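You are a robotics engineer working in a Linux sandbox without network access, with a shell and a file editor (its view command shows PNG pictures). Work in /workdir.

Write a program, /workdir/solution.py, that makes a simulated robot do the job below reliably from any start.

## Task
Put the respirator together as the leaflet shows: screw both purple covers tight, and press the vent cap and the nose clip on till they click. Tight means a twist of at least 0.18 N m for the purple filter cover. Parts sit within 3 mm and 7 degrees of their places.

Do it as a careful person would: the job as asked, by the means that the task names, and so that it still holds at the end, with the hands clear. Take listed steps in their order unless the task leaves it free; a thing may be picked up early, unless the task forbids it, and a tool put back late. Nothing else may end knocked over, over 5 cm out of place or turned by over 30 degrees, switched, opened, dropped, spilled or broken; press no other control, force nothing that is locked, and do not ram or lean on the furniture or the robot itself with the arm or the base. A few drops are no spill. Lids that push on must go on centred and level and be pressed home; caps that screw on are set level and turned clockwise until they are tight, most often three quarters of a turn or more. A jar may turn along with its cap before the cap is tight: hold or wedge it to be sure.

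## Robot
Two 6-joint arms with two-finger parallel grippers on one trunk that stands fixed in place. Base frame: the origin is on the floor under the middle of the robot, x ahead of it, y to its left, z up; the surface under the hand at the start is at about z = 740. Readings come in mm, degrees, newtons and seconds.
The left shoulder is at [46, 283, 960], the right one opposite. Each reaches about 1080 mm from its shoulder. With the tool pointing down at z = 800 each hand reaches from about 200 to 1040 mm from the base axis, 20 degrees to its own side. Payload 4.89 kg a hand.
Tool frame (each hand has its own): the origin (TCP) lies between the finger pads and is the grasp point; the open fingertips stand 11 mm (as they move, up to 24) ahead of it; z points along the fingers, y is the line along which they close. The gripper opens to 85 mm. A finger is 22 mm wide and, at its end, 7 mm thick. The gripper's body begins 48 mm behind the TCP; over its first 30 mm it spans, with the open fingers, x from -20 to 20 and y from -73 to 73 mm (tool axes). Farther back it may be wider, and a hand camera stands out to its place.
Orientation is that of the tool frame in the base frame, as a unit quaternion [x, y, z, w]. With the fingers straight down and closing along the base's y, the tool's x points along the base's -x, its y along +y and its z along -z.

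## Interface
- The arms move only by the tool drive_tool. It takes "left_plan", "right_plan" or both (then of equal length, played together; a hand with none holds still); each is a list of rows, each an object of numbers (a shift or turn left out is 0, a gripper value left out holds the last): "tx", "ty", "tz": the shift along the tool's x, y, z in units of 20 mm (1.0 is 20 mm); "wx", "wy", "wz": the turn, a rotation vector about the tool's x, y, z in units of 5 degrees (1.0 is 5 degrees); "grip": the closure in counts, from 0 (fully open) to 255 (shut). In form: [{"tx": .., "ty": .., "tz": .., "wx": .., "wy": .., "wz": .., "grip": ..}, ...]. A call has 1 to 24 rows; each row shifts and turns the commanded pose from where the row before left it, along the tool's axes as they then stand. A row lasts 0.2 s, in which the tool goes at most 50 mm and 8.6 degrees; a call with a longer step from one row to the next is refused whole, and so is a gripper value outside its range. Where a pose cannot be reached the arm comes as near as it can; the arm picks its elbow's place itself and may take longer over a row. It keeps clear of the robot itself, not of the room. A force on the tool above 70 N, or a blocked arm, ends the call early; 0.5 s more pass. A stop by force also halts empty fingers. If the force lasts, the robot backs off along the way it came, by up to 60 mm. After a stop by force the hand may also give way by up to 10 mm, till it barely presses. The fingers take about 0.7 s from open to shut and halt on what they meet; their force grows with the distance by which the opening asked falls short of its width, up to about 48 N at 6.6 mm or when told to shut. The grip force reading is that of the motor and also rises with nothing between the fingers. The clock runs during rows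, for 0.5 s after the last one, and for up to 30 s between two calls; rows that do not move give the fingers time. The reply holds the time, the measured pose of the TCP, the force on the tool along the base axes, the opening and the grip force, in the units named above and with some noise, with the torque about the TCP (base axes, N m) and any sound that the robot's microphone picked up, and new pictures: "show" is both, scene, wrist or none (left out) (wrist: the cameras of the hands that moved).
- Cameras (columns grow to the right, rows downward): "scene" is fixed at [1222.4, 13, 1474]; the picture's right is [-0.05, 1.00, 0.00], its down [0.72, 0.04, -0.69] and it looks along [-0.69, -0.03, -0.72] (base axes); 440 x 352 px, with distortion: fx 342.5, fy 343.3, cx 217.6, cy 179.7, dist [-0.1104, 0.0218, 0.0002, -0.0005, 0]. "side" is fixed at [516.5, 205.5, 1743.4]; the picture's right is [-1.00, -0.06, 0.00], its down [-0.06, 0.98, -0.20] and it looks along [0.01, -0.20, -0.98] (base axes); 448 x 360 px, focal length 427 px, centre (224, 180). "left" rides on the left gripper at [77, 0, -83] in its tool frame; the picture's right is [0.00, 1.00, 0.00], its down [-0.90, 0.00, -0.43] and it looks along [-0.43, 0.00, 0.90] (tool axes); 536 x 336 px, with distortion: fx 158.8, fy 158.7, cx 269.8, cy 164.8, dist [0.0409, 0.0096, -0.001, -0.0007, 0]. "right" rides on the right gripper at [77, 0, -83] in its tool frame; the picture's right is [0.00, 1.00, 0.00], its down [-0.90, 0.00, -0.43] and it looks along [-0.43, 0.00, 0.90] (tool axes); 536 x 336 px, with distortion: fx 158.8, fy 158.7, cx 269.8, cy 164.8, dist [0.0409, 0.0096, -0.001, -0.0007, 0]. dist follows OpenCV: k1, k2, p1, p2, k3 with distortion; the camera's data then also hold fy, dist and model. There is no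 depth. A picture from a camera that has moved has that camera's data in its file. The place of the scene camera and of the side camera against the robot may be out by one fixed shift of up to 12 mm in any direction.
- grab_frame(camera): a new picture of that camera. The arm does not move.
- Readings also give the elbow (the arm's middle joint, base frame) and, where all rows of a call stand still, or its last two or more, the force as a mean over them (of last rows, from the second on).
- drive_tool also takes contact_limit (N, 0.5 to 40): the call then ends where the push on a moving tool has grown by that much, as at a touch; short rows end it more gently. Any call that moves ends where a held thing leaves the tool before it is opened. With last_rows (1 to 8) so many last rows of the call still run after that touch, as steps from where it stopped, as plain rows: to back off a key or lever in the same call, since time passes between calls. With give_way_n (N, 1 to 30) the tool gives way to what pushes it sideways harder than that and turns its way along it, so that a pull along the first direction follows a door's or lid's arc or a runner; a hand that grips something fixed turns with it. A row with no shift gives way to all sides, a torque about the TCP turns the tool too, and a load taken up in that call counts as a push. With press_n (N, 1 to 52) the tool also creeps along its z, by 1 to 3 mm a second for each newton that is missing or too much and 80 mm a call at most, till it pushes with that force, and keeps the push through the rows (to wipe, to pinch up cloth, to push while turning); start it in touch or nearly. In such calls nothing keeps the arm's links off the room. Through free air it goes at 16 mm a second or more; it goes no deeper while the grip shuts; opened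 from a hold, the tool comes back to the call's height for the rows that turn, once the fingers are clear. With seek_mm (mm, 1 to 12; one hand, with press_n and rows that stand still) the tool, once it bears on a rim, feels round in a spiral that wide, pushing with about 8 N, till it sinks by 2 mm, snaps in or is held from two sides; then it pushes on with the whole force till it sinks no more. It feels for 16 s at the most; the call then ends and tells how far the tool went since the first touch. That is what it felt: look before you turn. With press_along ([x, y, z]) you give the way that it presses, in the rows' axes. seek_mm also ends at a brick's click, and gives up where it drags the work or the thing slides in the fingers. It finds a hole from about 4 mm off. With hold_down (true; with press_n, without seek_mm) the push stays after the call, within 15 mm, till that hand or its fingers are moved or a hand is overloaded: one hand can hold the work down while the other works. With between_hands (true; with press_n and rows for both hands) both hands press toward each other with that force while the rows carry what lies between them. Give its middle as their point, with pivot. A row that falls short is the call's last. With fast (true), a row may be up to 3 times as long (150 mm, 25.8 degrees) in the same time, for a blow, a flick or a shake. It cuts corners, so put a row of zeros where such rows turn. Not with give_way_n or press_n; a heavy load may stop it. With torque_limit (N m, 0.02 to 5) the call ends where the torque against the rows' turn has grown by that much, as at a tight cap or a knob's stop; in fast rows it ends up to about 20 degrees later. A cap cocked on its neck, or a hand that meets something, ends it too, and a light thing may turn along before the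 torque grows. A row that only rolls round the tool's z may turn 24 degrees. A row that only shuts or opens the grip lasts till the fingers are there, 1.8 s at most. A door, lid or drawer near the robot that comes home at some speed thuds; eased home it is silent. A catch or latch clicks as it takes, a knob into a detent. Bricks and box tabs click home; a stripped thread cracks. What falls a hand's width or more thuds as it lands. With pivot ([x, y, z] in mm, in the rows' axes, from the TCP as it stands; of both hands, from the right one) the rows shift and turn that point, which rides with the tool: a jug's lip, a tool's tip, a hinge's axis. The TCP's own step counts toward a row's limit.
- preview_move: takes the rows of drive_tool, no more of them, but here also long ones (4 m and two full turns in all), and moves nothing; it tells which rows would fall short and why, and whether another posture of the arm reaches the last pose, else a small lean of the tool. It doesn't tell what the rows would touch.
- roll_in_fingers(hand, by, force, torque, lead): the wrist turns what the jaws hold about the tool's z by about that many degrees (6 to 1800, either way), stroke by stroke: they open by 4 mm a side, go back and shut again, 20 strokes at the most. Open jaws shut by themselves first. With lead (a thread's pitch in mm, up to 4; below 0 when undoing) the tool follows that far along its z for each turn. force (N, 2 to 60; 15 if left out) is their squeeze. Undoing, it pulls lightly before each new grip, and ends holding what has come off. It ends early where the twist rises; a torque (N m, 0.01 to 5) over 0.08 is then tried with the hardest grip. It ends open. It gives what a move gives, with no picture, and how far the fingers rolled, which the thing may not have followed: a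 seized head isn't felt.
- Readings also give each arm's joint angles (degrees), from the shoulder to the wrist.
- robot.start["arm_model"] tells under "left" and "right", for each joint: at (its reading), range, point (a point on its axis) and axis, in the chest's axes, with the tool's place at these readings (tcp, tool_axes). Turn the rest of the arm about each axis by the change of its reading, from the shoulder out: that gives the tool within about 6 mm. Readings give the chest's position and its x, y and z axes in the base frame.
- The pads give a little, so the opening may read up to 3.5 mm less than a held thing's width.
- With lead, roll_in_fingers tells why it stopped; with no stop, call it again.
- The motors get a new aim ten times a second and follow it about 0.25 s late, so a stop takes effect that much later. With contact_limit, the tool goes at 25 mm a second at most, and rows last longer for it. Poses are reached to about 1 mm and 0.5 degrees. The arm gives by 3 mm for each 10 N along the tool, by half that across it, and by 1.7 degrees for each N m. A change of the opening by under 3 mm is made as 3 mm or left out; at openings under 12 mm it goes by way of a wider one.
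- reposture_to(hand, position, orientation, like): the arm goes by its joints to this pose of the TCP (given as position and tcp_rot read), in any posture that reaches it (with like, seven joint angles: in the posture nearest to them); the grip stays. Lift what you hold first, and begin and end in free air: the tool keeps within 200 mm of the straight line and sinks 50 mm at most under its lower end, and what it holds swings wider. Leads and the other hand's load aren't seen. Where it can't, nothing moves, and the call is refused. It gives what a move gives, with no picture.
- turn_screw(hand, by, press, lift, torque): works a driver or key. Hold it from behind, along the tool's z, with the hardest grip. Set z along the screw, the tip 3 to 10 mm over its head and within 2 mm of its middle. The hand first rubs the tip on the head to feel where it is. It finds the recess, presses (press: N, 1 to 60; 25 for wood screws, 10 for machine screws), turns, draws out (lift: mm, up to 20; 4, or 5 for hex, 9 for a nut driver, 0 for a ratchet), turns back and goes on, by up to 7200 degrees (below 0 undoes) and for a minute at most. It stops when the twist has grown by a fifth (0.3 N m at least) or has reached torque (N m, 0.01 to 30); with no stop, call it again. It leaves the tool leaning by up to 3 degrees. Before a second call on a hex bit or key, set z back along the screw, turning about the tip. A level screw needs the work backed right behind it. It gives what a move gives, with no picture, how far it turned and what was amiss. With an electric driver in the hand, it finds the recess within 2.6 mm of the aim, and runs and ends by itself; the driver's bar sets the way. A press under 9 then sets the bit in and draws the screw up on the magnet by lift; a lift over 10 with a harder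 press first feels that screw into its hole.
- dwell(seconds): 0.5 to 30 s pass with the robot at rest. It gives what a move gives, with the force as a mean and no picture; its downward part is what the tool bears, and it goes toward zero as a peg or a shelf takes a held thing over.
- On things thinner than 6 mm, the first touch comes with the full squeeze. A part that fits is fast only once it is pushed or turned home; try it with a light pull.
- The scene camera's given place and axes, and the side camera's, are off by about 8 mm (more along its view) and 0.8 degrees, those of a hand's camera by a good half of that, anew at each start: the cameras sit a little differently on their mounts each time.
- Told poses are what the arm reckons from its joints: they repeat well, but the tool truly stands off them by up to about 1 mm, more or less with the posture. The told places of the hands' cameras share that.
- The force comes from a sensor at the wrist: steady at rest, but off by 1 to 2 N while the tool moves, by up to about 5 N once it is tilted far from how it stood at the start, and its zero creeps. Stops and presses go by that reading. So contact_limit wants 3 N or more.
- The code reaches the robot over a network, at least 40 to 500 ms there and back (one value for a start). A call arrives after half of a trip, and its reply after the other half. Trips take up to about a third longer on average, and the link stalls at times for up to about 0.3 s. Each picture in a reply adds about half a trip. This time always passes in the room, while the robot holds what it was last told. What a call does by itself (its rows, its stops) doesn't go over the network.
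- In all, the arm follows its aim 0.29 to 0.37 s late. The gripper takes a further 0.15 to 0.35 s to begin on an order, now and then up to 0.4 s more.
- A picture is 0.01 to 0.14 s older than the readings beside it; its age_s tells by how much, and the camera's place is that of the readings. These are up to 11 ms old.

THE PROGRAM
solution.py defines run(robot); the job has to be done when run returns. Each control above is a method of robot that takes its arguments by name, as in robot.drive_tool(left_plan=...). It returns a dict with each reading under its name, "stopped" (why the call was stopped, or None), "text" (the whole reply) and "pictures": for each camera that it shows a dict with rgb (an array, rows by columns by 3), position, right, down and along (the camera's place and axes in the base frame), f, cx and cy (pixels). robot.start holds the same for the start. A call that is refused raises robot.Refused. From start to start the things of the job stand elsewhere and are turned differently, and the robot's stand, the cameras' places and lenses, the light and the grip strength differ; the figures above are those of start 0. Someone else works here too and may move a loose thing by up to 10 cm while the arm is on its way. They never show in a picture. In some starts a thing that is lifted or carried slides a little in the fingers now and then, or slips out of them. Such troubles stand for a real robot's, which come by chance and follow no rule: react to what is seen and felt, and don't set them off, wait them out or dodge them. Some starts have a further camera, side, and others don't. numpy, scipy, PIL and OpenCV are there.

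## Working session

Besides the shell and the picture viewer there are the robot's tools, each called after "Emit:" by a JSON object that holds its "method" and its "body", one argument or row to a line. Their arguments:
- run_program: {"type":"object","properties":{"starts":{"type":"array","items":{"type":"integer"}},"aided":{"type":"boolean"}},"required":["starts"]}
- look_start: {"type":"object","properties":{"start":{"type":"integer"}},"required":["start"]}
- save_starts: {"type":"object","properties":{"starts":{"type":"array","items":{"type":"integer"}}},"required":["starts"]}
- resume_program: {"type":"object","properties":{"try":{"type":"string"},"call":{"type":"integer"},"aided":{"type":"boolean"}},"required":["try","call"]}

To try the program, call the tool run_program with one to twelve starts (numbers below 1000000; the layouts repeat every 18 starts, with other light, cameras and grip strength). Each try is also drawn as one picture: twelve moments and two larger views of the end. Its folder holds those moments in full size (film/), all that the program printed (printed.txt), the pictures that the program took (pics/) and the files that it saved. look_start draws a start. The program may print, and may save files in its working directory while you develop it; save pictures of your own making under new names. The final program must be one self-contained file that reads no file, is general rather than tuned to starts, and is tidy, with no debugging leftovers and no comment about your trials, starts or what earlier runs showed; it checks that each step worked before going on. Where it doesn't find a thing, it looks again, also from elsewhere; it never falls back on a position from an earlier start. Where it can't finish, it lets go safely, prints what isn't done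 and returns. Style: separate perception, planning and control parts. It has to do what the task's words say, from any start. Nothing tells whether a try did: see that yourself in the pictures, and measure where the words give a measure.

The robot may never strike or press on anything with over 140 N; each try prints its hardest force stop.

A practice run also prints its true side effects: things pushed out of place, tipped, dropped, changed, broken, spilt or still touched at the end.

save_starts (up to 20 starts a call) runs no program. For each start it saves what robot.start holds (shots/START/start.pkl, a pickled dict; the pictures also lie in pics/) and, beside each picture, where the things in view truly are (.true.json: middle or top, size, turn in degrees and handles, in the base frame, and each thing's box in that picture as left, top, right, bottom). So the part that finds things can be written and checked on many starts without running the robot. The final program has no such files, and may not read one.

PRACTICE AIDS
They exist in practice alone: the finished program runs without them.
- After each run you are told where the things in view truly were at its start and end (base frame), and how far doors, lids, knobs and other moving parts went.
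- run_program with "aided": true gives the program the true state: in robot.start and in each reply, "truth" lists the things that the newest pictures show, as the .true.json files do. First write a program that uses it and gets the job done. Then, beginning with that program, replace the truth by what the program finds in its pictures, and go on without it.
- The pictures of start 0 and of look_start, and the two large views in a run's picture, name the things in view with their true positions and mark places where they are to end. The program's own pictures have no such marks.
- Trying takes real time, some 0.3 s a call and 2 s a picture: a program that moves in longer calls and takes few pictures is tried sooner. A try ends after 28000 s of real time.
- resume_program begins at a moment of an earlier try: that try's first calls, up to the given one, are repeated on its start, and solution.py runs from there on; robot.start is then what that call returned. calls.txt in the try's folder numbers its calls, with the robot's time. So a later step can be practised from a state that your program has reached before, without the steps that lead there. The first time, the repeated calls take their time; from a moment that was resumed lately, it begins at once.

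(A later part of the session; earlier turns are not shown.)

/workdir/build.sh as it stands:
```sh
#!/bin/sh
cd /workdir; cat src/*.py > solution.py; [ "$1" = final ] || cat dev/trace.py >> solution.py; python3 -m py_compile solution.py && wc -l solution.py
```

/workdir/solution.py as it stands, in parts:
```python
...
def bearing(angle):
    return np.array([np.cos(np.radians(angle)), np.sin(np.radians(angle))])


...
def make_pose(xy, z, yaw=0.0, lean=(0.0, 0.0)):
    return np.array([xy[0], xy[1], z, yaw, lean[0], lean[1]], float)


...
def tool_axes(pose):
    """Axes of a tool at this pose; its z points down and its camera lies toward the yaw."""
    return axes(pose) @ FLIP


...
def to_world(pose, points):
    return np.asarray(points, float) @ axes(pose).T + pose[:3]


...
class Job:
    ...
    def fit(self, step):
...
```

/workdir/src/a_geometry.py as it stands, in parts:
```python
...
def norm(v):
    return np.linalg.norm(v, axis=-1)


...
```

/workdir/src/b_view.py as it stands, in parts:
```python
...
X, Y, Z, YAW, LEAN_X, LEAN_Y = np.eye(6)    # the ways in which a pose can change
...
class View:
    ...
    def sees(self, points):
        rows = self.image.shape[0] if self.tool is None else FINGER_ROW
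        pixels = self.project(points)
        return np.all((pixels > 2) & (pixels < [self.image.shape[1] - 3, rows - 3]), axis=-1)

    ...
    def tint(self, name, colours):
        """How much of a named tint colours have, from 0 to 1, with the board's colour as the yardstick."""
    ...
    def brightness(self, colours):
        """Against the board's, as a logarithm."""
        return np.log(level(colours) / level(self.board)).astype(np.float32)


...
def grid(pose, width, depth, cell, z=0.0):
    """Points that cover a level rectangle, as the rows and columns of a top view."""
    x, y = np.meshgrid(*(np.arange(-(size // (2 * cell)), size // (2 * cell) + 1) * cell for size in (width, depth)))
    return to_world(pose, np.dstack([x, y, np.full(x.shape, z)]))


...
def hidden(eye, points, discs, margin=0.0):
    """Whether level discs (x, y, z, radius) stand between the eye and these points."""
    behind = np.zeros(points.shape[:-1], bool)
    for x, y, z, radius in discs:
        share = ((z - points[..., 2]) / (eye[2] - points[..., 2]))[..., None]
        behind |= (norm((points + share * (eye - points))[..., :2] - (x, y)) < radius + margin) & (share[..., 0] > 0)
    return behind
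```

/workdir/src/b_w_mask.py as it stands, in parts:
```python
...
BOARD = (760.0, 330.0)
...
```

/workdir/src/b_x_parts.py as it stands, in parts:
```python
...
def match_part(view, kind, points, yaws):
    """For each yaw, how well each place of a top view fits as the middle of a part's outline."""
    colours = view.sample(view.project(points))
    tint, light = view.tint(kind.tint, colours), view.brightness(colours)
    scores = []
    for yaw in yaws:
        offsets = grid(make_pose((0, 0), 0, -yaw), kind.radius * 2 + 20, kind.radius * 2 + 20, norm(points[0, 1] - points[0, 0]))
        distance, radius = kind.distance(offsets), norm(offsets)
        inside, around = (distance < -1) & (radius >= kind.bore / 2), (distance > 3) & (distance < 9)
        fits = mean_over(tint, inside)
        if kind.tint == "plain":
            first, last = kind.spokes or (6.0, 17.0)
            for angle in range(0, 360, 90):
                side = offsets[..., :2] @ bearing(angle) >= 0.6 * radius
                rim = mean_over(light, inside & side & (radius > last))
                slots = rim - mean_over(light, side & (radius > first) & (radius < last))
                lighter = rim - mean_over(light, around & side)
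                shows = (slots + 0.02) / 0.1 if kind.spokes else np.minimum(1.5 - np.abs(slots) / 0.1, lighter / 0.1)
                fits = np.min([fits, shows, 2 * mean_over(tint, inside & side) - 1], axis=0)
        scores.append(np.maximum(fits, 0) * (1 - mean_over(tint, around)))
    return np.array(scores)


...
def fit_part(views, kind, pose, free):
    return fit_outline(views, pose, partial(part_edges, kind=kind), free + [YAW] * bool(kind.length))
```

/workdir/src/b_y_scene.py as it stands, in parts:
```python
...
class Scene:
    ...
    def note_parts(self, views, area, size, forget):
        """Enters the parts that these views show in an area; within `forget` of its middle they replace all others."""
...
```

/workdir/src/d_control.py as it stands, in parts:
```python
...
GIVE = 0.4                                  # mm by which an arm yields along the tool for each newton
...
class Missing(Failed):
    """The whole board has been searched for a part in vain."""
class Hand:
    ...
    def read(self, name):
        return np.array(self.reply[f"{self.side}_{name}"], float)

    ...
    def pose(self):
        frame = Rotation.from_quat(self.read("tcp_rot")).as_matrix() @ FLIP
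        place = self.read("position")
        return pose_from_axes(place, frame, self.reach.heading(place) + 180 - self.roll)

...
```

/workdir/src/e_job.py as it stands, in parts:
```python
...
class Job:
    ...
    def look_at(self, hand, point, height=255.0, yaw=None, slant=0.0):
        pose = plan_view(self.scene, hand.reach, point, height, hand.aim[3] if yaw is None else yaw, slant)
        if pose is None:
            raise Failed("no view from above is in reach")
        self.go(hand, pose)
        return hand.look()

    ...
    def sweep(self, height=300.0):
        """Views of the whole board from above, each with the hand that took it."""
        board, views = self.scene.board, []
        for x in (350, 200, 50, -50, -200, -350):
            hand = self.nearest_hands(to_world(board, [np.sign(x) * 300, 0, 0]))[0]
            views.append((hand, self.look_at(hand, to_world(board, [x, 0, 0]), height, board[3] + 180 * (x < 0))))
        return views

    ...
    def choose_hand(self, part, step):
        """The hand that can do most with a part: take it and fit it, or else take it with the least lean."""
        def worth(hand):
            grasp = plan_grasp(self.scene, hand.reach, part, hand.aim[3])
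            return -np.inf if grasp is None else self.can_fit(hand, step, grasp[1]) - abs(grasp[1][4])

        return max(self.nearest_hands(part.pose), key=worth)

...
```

```bash
cd /workdir && sed -n 900,1320p solution.py
```

```text
                           [255, 240, 220, 200, 160, 120, 80, 40, 0])
        self._drive([{"grip": float(counts)}])

    def grips(self, handling):
        """Whether opening and grip force are those of a held part; a single reading of the force may dip."""
        for _ in range(4):
            if abs(self.opening - handling.holding) < 2.5 and self.read("grip_force") > 4:
                return True
            self.rest()
        return False

    def release(self, opening):
        self.hold = None
        self.grip(opening)

    def rest(self):
        self._take(self.robot.dwell(seconds=0.5))

    def look(self):
        self.rest()
        return View(self.robot.grab_frame(camera=self.side)["pictures"][self.side], self.mount, self.pose)

    def screw(self, loose, most=1200.0):
        """Turns a held cap clockwise until it is tight, and tells whether it got so.

        It pushes all the while, so that the work can't turn along.
        """
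        limit, turned, careful, tight = self.reach.roll_limit - 12, 0.0, 0, False
        idle = self.read("moment")[2]
        self.grip(0)
        while turned < most and not tight:
            before = self.roll
            if limit - before < 20:
                pose = self.pose
                self.move(pose)
                self.grip(loose)
                self.move(turned_to(pose, pose[3] + before + limit))
                self.settle(turned_to(pose, pose[3] + before + limit))
                self.grip(0)
            elif careful:
                self.press(18, [{"wz": 0.3}] * 2 + [{}] * 2)
                careful -= 1
            else:
                rows = [{"wz": 2.0}] * min(int((limit - before) / 10), 22) + [{}] * 2
                careful = 15 * bool(self.press(12, rows, torque_limit=0.2)[1])
            turned += max(self.roll - before, 0)
            tight = self.read("moment")[2] - idle > TIGHT
        self.move(self.pose)
        return tight


# ======================================================================================
# The job
# ======================================================================================

TRIES = 8
FLUSH = 2.3                                 # a part that is felt higher over its place than this is pushed harder;
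PROUD = 3.3                                 # higher than this, it isn't home;
SUNK = 4.5                                  # and where nothing is felt down to this depth, it isn't there
CALIBRATION = ((-155, 250, 0), (-155, 320, 16), (-90, 320, 0), (-90, 250, 12), (0, 250, 0),      # roll, height, slant
               (0, 310, 0), (90, 250, 0), (90, 320, 12), (155, 320, 0), (155, 250, 16))


class Job:
    def __init__(self, robot):
        self.robot = robot
        self.hands = [Hand(robot, side) for side in ("right", "left")]
        self.working = list(self.hands)     # the hands that are not parked
        self.fitter = None                  # the hand that has set the present part on its seat
        self.scene = Scene(make_pose((700, 0), TABLE + BOARD_HEIGHT))

    # ---- Moving about. ----

    def park(self, hand):
        if hand in self.working:
            hand.move(*plan_route(self.scene, hand.reach, hand.aim, plan_parking(hand.reach)))
            self.working.remove(hand)

    def go(self, hand, goal):
        for other in self.hands:
            if other is not hand:
                self.park(other)
        self.working = [hand]
        hand.move(*plan_route(self.scene, hand.reach, hand.aim, goal))

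    def look_at(self, hand, point, height=255.0, yaw=None, slant=0.0):
        pose = plan_view(self.scene, hand.reach, point, height, hand.aim[3] if yaw is None else yaw, slant)
        if pose is None:
            raise Failed("no view from above is in reach")
        self.go(hand, pose)
        return hand.look()

    def nearest_hands(self, point):
        return sorted(self.hands, key=lambda hand: norm(point[:2] - hand.reach.base[:2]))

    # ---- Finding things. ----

    def find_board(self):
        pictures = self.robot.start["pictures"]
        tools = {hand.side: hand.pose for hand in self.hands}
        board = find_board([View(picture, tool=tools.get(name)) for name, picture in pictures.items()])
        if board is None:
            board = find_board([self.look_at(hand, np.array([x, hand.reach.base[1] / 3]), 450, 180)
                                for hand in self.hands for x in (400, 700)])
        if board is None:
            raise Failed("the board is not in sight")
        self.scene.board = board

    def sweep(self, height=300.0):
        """Views of the whole board from above, each with the hand that took it."""
        board, views = self.scene.board, []
        for x in (350, 200, 50, -50, -200, -350):
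            hand = self.nearest_hands(to_world(board, [np.sign(x) * 300, 0, 0]))[0]
            views.append((hand, self.look_at(hand, to_world(board, [x, 0, 0]), height, board[3] + 180 * (x < 0))))
        return views

    def calibrate(self, hand):
        scene = self.scene
        for _ in range(3):
            yaws = scene.mask[3] + np.arange(0, 180, 5)
            view = self.look_at(hand, scene.mask, 300)
            scene.mask = match_mask(view, scene.mask, 130, yaws, scene.discs)[1]
            ahead = hand.reach.heading(scene.mask) + 180
            views = [self.look_at(hand, scene.mask, height, ahead - roll, slant)
                     for roll, height, slant in CALIBRATION[::1 if hand.roll < 0 else -1]]
            mount, mask, shares = calibrate(views, scene.mask, scene.discs)
            scene.mask = max((turned_to(mask, mask[3] + half) for half in (0, 180)),
                             key=lambda pose: sum(pin_contrast(view, pose) for view in views))
            if np.sort(shares)[1] > 0.25:
                hand.mount = mount
                return
        raise Failed(f"the {hand.side} camera does not show the mask clearly")

    def take_stock(self):
        scene = self.scene
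        self.find_board()
        views = self.sweep()
        scene.mask = max((match_mask(view, make_pose(view.eye, scene.floor), 150, np.arange(0, 180, 15), scene.discs)
                          for _, view in views), key=lambda match: match[0])[1]
        for hand in sorted(self.hands, key=lambda hand: hand not in self.working):
            self.calibrate(hand)
        for hand, view in views:
            view.set_mount(hand.mount)
        views = [view for _, view in views]
        board = find_board(views)
        scene.board = scene.board if board is None else board
        scene.note_parts(views, scene.board, np.add(BOARD, 60), np.inf)
        scene.rails = [part.pose[:2] for part in scene.parts if part.kind.stand]

    def locate_mask(self, hand):
        for height, spin in ((285, 0), (285, 0), (340, 90), (285, 0)):
            view = self.look_at(hand, self.scene.mask, height, hand.aim[3] + spin)
            if self.scene.note_mask(view):
                return view
        raise Failed("the mask is not in sight")

    def locate(self, step):
        """A loose part for this step, seen from above by the hand that is to take it, with the view."""
        scene = self.scene
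        for sweep_height, least in ((None, 0.4), (300, 0.3), (360, 0.2)):
            if sweep_height:
                scene.note_parts([view for _, view in self.sweep(sweep_height)], scene.board, np.add(BOARD, 160), np.inf)
            for _ in range(6):
                known = [part for part in scene.parts if part.kind is step.kind]
                if not known:
                    break
                aim = max(known, key=lambda part: min(part.score, 0.8) - norm(part.pose[:2] - self.working[0].aim[:2]) / 2e4)
                hand = self.choose_hand(aim, step)
                for height, spin in ((255, 0), (300, 100)):
                    with suppress(Failed):
                        view = self.look_at(hand, aim.pose, height, hand.aim[3] + spin)
                        scene.note_parts([view], aim.pose, (280, 280), 50)
                        for part in scene.parts:
                            if part.kind is step.kind and part.score > least and norm((part.pose - aim.pose)[:2]) < 30:
                                return hand, part, view
                scene.parts = [part for part in scene.parts if part.kind is not step.kind or norm((part.pose - aim.pose)[:2]) > 30]
        raise Missing(f"no loose {step.kind.name} is in sight")

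    def choose_hand(self, part, step):
        """The hand that can do most with a part: take it and fit it, or else take it with the least lean."""
        def worth(hand):
            grasp = plan_grasp(self.scene, hand.reach, part, hand.aim[3])
            return -np.inf if grasp is None else self.can_fit(hand, step, grasp[1]) - abs(grasp[1][4])

        return max(self.nearest_hands(part.pose), key=worth)

    def can_fit(self, hand, step, hold):
        seat = step.seat(self.scene.mask, step.low)
        return not hold[4] and plan_setting(self.scene, hand.reach, step.kind, seat, hold, 180) is not None

    # ---- Handling parts. ----

    def approach(self, hand, part, view):
        """Brings the open hand over a part, measuring it on the way. Gives the grasp."""
        scene, views = self.scene, [view]
        part.pose = measure_part(views, part, scene.floor)
        hand.grip(HANDLING[part.kind].wide)
        for _ in range(4):
            grasp = plan_grasp(scene, hand.reach, part, hand.aim[3])
            if grasp is None:
                raise Failed(f"the {part.kind.name} can't be reached")
            above = hover(grasp[0], part.pose)
            if len(views) > 1 and norm((above - hand.aim)[:3]) < 5 and norm((above - hand.aim)[3:]) < 12:
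                hand.move(above)
                return grasp
            self.go(hand, above)
            views.append(hand.look())
            pose = measure_part(views, part, scene.floor)
            if pose is None:
                break
            part.pose = pose
        raise Failed(f"the {part.kind.name} is not where it was seen")

    def close_on(self, hand, kind, pose, tool, hold):
        """From above a part, goes down and grips it."""
        way = np.r_[axes(pose)[:, 2], 0, 0, 0]
        opening = hand.opening
        try:
            touched = hand.feel(tool + 6 * way, step=5.0, force=6.0)
            if not touched:
                hand.settle(tool + 6 * way)
                touched = hand.feel(tool) and (hand.pose - tool) @ way > 2
            if touched:
                raise Failed(f"the fingers met something over the {kind.name}")
            hand.grip(HANDLING[kind].shut)
            if not hand.grips(HANDLING[kind]):
                raise Failed(f"the fingers did not close on the {kind.name}")
        except Failed:
            hand.release(opening)
            hand.move(hover(tool, pose))
            raise
        x, _, z = relative(turned_to(pose, tool[3]), hand.pose)[:3]
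        hand.hold = np.r_[x, hold[1], z, hold[3:]]

    def check_hold(self, hand, kind):
        if not hand.grips(HANDLING[kind]):
            hand.hold = None
            raise Lost(f"the {kind.name} is no longer in the fingers")

    def pick(self, step):
        """Takes a loose part for this step. Gives the hand."""
        hand, part, view = self.locate(step)
        part.score /= 2
        tool, hold = self.approach(hand, part, view)
        self.close_on(hand, part.kind, part.pose, tool, hold)
        self.scene.parts.remove(part)
        hand.move(hover(tool, part.pose), step=20.0)
        self.check_hold(hand, part.kind)
        return hand

    def lay_down(self, hand, kind):
        """Sets the held part on the board where either hand reaches it well."""
        scene = self.scene
        spot = plan_free_spot(scene, kind, [each.reach for each in self.hands])
        tool = None if spot is None else plan_setting(scene, hand.reach, kind, spot, hand.hold, hand.aim[3], any_yaw=True)
        if tool is None:
            raise Failed(f"there is no free place for the {kind.name}")
        self.go(hand, hover(tool, spot))
        if not hand.feel(raised(tool, 10), step=5.0, force=6.0):
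            hand.feel(raised(tool, -4))
        hand.release(HANDLING[kind].wide)
        hand.move(hover(tool, spot), step=20.0)
        scene.parts.append(Part(kind, turned_to(spot, tool[3])))

    def fetch(self, step):
        """Gets a part into a hand that can fit it, by way of the board if need be. Gives that hand."""
        hand = self.pick(step)
        if not self.can_fit(hand, step, hand.hold):
            self.lay_down(hand, step.kind)
            hand = self.pick(step)
        return hand

    # ---- Fitting parts. ----

    def aim_at_seat(self, hand, step, hold, height):
        """Brings the hand over a seat. Gives the tool's pose that puts a part with this hold at this height."""
        for _ in range(3):
            self.locate_mask(hand)
            seat = step.seat(self.scene.mask, height)
            tool = plan_setting(self.scene, hand.reach, step.kind, seat, hold, hand.aim[3])
            if tool is None:
                raise Failed(f"the {step.where} is out of reach")
            self.go(hand, hover(tool, seat))
            if self.scene.mask_stayed(hand.look()):
                return tool
        raise Failed("the mask does not stay where it was seen")

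    def set_on(self, hand, step):
        """Lowers the held part onto its seat, and feels for the way in if it is caught above it."""
        tool = self.aim_at_seat(hand, step, hand.hold, step.low)
        self.check_hold(hand, step.kind)
        hand.clicked = False
        hand.settle(raised(tool, 32 if step.kind is COVER else 20))
        caught = all(hand.feel(tool) and hand.pose[2] - tool[2] > 6.5 for _ in range(3))
        if caught and HANDLING[step.kind].guided and hand.pose[2] - tool[2] < 16:
            hand.press(10, seek_mm=4)
        if hand.pose[2] - tool[2] > 7.5:
            raise Failed(f"the {step.kind.name} does not go down on the {step.where}")
        self.fitter = hand

    def try_seat(self, hand, step):
        """Goes back to a part that has not gone home. If it yields to a light pull, lays it on the board again."""
        hold = plan_hold(step.kind)
        tool = self.aim_at_seat(hand, step, hold, step.foot)
        if step.kind in (RING, DISC):       # they lie in recesses, and can only be pressed again
            return
        proud = max(self.press_home(hand, step), 0)
        place, tool = step.seat(self.scene.mask, step.foot + proud), raised(tool, proud)
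        hand.grip(HANDLING[step.kind].loose)
        hand.move(hover(tool, place))
        try:
            self.close_on(hand, step.kind, place, tool, hold)
            fast = hand.feel(raised(tool, 6), step=0.5, force=3.0)
        except Failed:
            return
        if fast:
            hand.move(tool)
            hand.clicked = True
        else:
            self.fitter = None
            self.lay_down(hand, step.kind)

    def press_home(self, hand, step):
        """Pushes a part home with the fingertips, and tells how far it then stands proud."""
        handling = HANDLING[step.kind]
        over = turned_to(step.seat(self.scene.mask, step.foot + handling.top + tip_ahead(handling.tamp)), hand.aim[3])
        hand.move(np.r_[hand.aim[:2], raised(over, 20)[2:]], raised(over, 20), step=10.0)
        hand.grip(handling.tamp)
        touched = hand.feel(raised(over, -6))
        proud = hand.pose[2] - over[2]
        for force in handling.forces if touched else ():
            proud = hand.press(force)[0][2] - over[2] if force else proud
            if hand.clicked if handling.clicks else proud < FLUSH:
                break
        hand.move(raised(over, 30), step=10.0)
        return proud

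    def make_fast(self, hand, step):
        """Screws or presses the part on the seat home, and checks it by touch, sound and sight."""
        kind, handling = step.kind, HANDLING[step.kind]
        tight = kind is not COVER or hand.hold is not None and hand.screw(handling.loose)
        hand.release(handling.loose)
        proud = self.press_home(hand, step)
        view = self.locate_mask(hand)
        place = step.seat(self.scene.mask, step.foot + max(proud, 0))
        if proud < -SUNK or not shows_part(view, kind, place):
            self.fitter = None
            raise Lost(f"the {kind.name} is not on the {step.where}")
        if lies_aside(view, kind, place):
            raise Failed(f"the {kind.name} lies off its place")
        if proud > PROUD:
            raise Failed(f"the {kind.name} stands {proud:.0f} mm proud")
        if not tight:
            raise Failed(f"the {kind.name} does not get tight")
        if handling.clicks and not hand.clicked:
            raise Failed(f"the {kind.name} has not clicked")

    def attempt(self, step):
        if self.fitter:
            self.try_seat(self.fitter, step)
        if not self.fitter:
            self.set_on(self.fetch(step), step)
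        self.make_fast(self.fitter, step)
        self.fitter = None
        self.scene.note_fitted(step)

    def recover(self, step, trouble):
        """Empties the hands after a trouble; a part that is on its seat stays there."""
        if isinstance(trouble, Lost) and not self.fitter:
            self.scene.parts.append(Part(step.kind, make_pose(self.working[0].aim, self.scene.floor)))
        for hand in self.hands:
            if hand is self.fitter and hand.hold is not None:
                hand.release(HANDLING[step.kind].loose)
            elif hand.hold is not None:
                with suppress(Lost):
                    self.lay_down(hand, step.kind)

    # ---- The whole job. ----

    def prepare(self):
        for tries_left in reversed(range(3)):
            try:
                return self.take_stock()
            except Failed:
                if not tries_left:
                    raise

    def fit(self, step):
        for tries_left in reversed(range(TRIES)):
            try:
                return self.attempt(step)
            except Failed as trouble:
                self.recover(step, trouble)
                if not tries_left or isinstance(trouble, Missing):
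                    raise

    def withdraw(self):
        """Sets down whatever is still held, right where the hand is, and takes both hands away."""
        for hand in self.hands:
            with suppress(Failed):
                if hand.hold is not None:
                    hand.feel(np.r_[hand.aim[:2], self.scene.floor + 20, hand.aim[3:]], step=5.0)
                    hand.release(min(hand.opening + 12, 85))
                self.park(hand)

    def run(self):
        steps = list(STEPS)
        try:
            self.prepare()
            while steps:
                self.fit(steps[0])
                steps.pop(0)
        except Failed as trouble:
            print(f"Stopped: {trouble}. Not done: " + ", ".join(f"{step.kind.name} ({step.where})" for step in steps) + ".")
        finally:
            self.withdraw()


def run(robot):
    Job(robot).run()
```

```bash
cd /workdir && cp -r src keep/src_031 && python3 - <<'EOF'
import re
p='src/e_job.py'
s=open(p).read()
a=s.index("    def locate(self, step):")
b=s.index("    def choose_hand(self, part, step):")
new='''    def confirm(self, hand, aim, least):
        """Looks for a part where it is thought to lie. Gives it with the view, or else forgets it."""
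        def is_it(part):
            return part.kind is aim.kind and norm((part.pose - aim.pose)[:2]) < 30

        for height, spin in ((255, 0), (300, 100)):
            with suppress(Failed):
                view = self.look_at(hand, aim.pose, height, hand.aim[3] + spin)
                self.scene.note_parts([view], aim.pose, (280, 280), 50)
                for part in self.scene.parts:
                    if is_it(part) and part.score > least:
                        return part, view
        self.scene.parts = [part for part in self.scene.parts if not is_it(part)]
        return None

    def locate(self, step):
        """A loose part for this step, seen from above by the hand that is to take it, with the view."""
        def promise(part):
            return min(part.score, 0.8) - norm(part.pose[:2] - self.working[0].aim[:2]) / 2e4

        scene = self.scene
        for sweep_height, least in ((None, 0.4), (300, 0.3), (360, 0.2)):
            if sweep_height:
                views = [view for _, view in self.sweep(sweep_height)]
                scene.note_parts(views, scene.board, np.add(BOARD, 160), np.inf)
            for _ in range(6):
                aim = max((part for part in scene.parts if part.kind is step.kind), key=promise, default=None)
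                if aim is None:
                    break
                hand = self.choose_hand(aim, step)
                found = self.confirm(hand, aim, least)
                if found:
                    return (hand, *found)
        raise Missing(f"no loose {step.kind.name} is in sight")

'''
s=s[:a]+new+s[b:]
s=s.replace('''            print(f"Stopped: {trouble}. Not done: " + ", ".join(f"{step.kind.name} ({step.where})" for step in steps) + ".")
''','''            left = ", ".join(f"{step.kind.name} ({step.where})" for step in steps)
            print(f"Stopped: {trouble}. Not done: {left}.")
''')
open(p,'w').write(s)
EOF
./build.sh final; awk 'length>122 {print FILENAME": "FNR": "length": "$0}' src/*.py
```

```text
1333 solution.py
src/b_view.py: 63: 125:             "blue": lambda: np.minimum(np.maximum((b - g - 0.07) / 0.08, (colours[..., 2] - 243) / 8), (g - r - 0.08) / 0.1),
src/b_w_mask.py: 50: 123:         best = max(best, (score.max(), make_pose(points.reshape(-1, 3)[score.argmax()], near[2], yaw)), key=lambda b: b[0])
src/b_w_mask.py: 61: 124:     usable = (((eye - points) * normals).sum(1) < -3) & view.sees(to_world(mask, points)) & ~hidden(eye, points, discs, 1.5)
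src/b_x_parts.py: 59: 129:         offsets = grid(make_pose((0, 0), 0, -yaw), kind.radius * 2 + 20, kind.radius * 2 + 20, norm(points[0, 1] - points[0, 0]))
src/b_x_parts.py: 109: 126:         differs = np.maximum(1 - view.tint(kind.tint, outer), (view.brightness(inner) - view.brightness(outer) - 0.05) / 0.15)
src/b_y_scene.py: 9: 126:     fits = [fit_part(views, kind, make_pose(part.pose, floor + height, part.pose[3]), [X, Y]) for height in {0.0, kind.stand}]
src/b_y_scene.py: 14: 125:     free, free_shares = max((fit_part(views, kind, np.r_[part.pose[:4], lean], [X, Y, Z, LEAN_X, LEAN_Y]) for lean in leans),
src/c_planning.py: 94: 123:             ahead = height * np.tan(np.radians(min(2, 14 - pitch))) * bearing(option)       # keeps it clear of the fingers
src/d_control.py: 98: 124:         self.aim = self.aim + error * np.repeat([1 if norm(error[:3]) > 1.5 else 0.3, 1 if norm(error[3:]) > 1 else 0.3], 3)
src/d_control.py: 120: 123:         self.aim = np.r_[pose[:3] + GIVE * max(self.read("ft_force")[2], 0) * tool_axes(pose)[:, 2], pose[3], self.aim[4:]]
```

```bash
cd /workdir && python3 - <<'EOF'
def rep(p, a, b):
    s=open(p).read()
    assert s.count(a)==1, (p, a)
    open(p,'w').write(s.replace(a,b))
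rep('src/b_view.py','''            "blue": lambda: np.minimum(np.maximum((b - g - 0.07) / 0.08, (colours[..., 2] - 243) / 8), (g - r - 0.08) / 0.1),
''','''            "blue": lambda: np.minimum(np.maximum((b - g - 0.07) / 0.08, (colours[..., 2] - 243) / 8),
                                       (g - r - 0.08) / 0.1),
''')
rep('src/b_w_mask.py','''        best = max(best, (score.max(), make_pose(points.reshape(-1, 3)[score.argmax()], near[2], yaw)), key=lambda b: b[0])
''','''        if score.max() > best[0]:
            best = score.max(), make_pose(points.reshape(-1, 3)[score.argmax()], near[2], yaw)
''')
rep('src/b_w_mask.py','''    usable = (((eye - points) * normals).sum(1) < -3) & view.sees(to_world(mask, points)) & ~hidden(eye, points, discs, 1.5)
''','''    far_side = ((eye - points) * normals).sum(1) < -3
    usable = far_side & view.sees(to_world(mask, points)) & ~hidden(eye, points, discs, 1.5)
''')
rep('src/b_x_parts.py','''        offsets = grid(make_pose((0, 0), 0, -yaw), kind.radius * 2 + 20, kind.radius * 2 + 20, norm(points[0, 1] - points[0, 0]))
''','''        offsets = grid(make_pose((0, 0), 0, -yaw), span, span, cell)
''')
rep('src/b_x_parts.py','''    scores = []
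    for yaw in yaws:
''','''    span, cell, scores = kind.radius * 2 + 20, norm(points[0, 1] - points[0, 0]), []
    for yaw in yaws:
''')
rep('src/b_x_parts.py','''        differs = np.maximum(1 - view.tint(kind.tint, outer), (view.brightness(inner) - view.brightness(outer) - 0.05) / 0.15)
''','''        lighter = (view.brightness(inner) - view.brightness(outer) - 0.05) / 0.15
        differs = np.maximum(1 - view.tint(kind.tint, outer), lighter)
''')
rep('src/b_y_scene.py','''    fits = [fit_part(views, kind, make_pose(part.pose, floor + height, part.pose[3]), [X, Y]) for height in {0.0, kind.stand}]
''','''    fits = [fit_part(views, kind, make_pose(part.pose, floor + height, part.pose[3]), [X, Y])
            for height in {0.0, kind.stand}]
''')
rep('src/b_y_scene.py','''    free, free_shares = max((fit_part(views, kind, np.r_[part.pose[:4], lean], [X, Y, Z, LEAN_X, LEAN_Y]) for lean in leans),
                            key=lambda fit: fit[1].mean())
''','''    fits = [fit_part(views, kind, np.r_[part.pose[:4], lean], [X, Y, Z, LEAN_X, LEAN_Y]) for lean in leans]
    free, free_shares = max(fits, key=lambda fit: fit[1].mean())
''')
rep('src/c_planning.py','''* bearing(option)       # keeps it clear of the fingers''','''* bearing(option)   # keeps it clear of the fingers''')
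rep('src/d_control.py','''        self.aim = self.aim + error * np.repeat([1 if norm(error[:3]) > 1.5 else 0.3, 1 if norm(error[3:]) > 1 else 0.3], 3)
''','''        trust = [1 if norm(error[:3]) > 1.5 else 0.3, 1 if norm(error[3:]) > 1 else 0.3]
        self.aim = self.aim + error * np.repeat(trust, 3)
''')
rep('src/d_control.py','''        self.aim = np.r_[pose[:3] + GIVE * max(self.read("ft_force")[2], 0) * tool_axes(pose)[:, 2], pose[3], self.aim[4:]]
''','''        given = GIVE * max(self.read("ft_force")[2], 0) * tool_axes(pose)[:, 2]
        self.aim = np.r_[pose[:3] + given, pose[3], self.aim[4:]]
''')
rep('src/b_view.py','''    return behind
''','''    return behind

''')
EOF
./build.sh final; awk 'length>122 {print FILENAME": "FNR": "length}' solution.py; python3 -m pyflakes solution.py 2>&1 | head; python3 -c "import solution"; grep -n -B3 -A2 "^# ---- The board" solution.py; grep -n -B4 "^# Control" solution.py; cat build.sh
```

```text
1341 solution.py
python3.13: No module named pyflakes
312-    return behind
313-
314-
315:# ---- The board and the mask. Their poses, and those of loose parts, lie at their feet. ----
316-
317-BOARD = (760.0, 330.0)
780-    """A pose beside the shoulder, out of the other arm's way."""
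781-    return make_pose(reach.base[:2] + [360, 60 * np.sign(reach.base[1])], TABLE + 340, 180)
782-
783-# ======================================================================================
784:# Control
#!/bin/sh
cd /workdir; cat src/*.py > solution.py; [ "$1" = final ] || cat dev/trace.py >> solution.py; python3 -m py_compile solution.py && wc -l solution.py
```

```bash
cd /workdir && printf '\n' >> src/c_planning.py && ./build.sh final && grep -n -B4 "^# Control" solution.py && md5sum solution.py
```

```text
1342 solution.py
781-    return make_pose(reach.base[:2] + [360, 60 * np.sign(reach.base[1])], TABLE + 340, 180)
782-
783-
784-# ======================================================================================
785:# Control
1669f4800dfe6230b77a43f9aa5f9a75  solution.py
```

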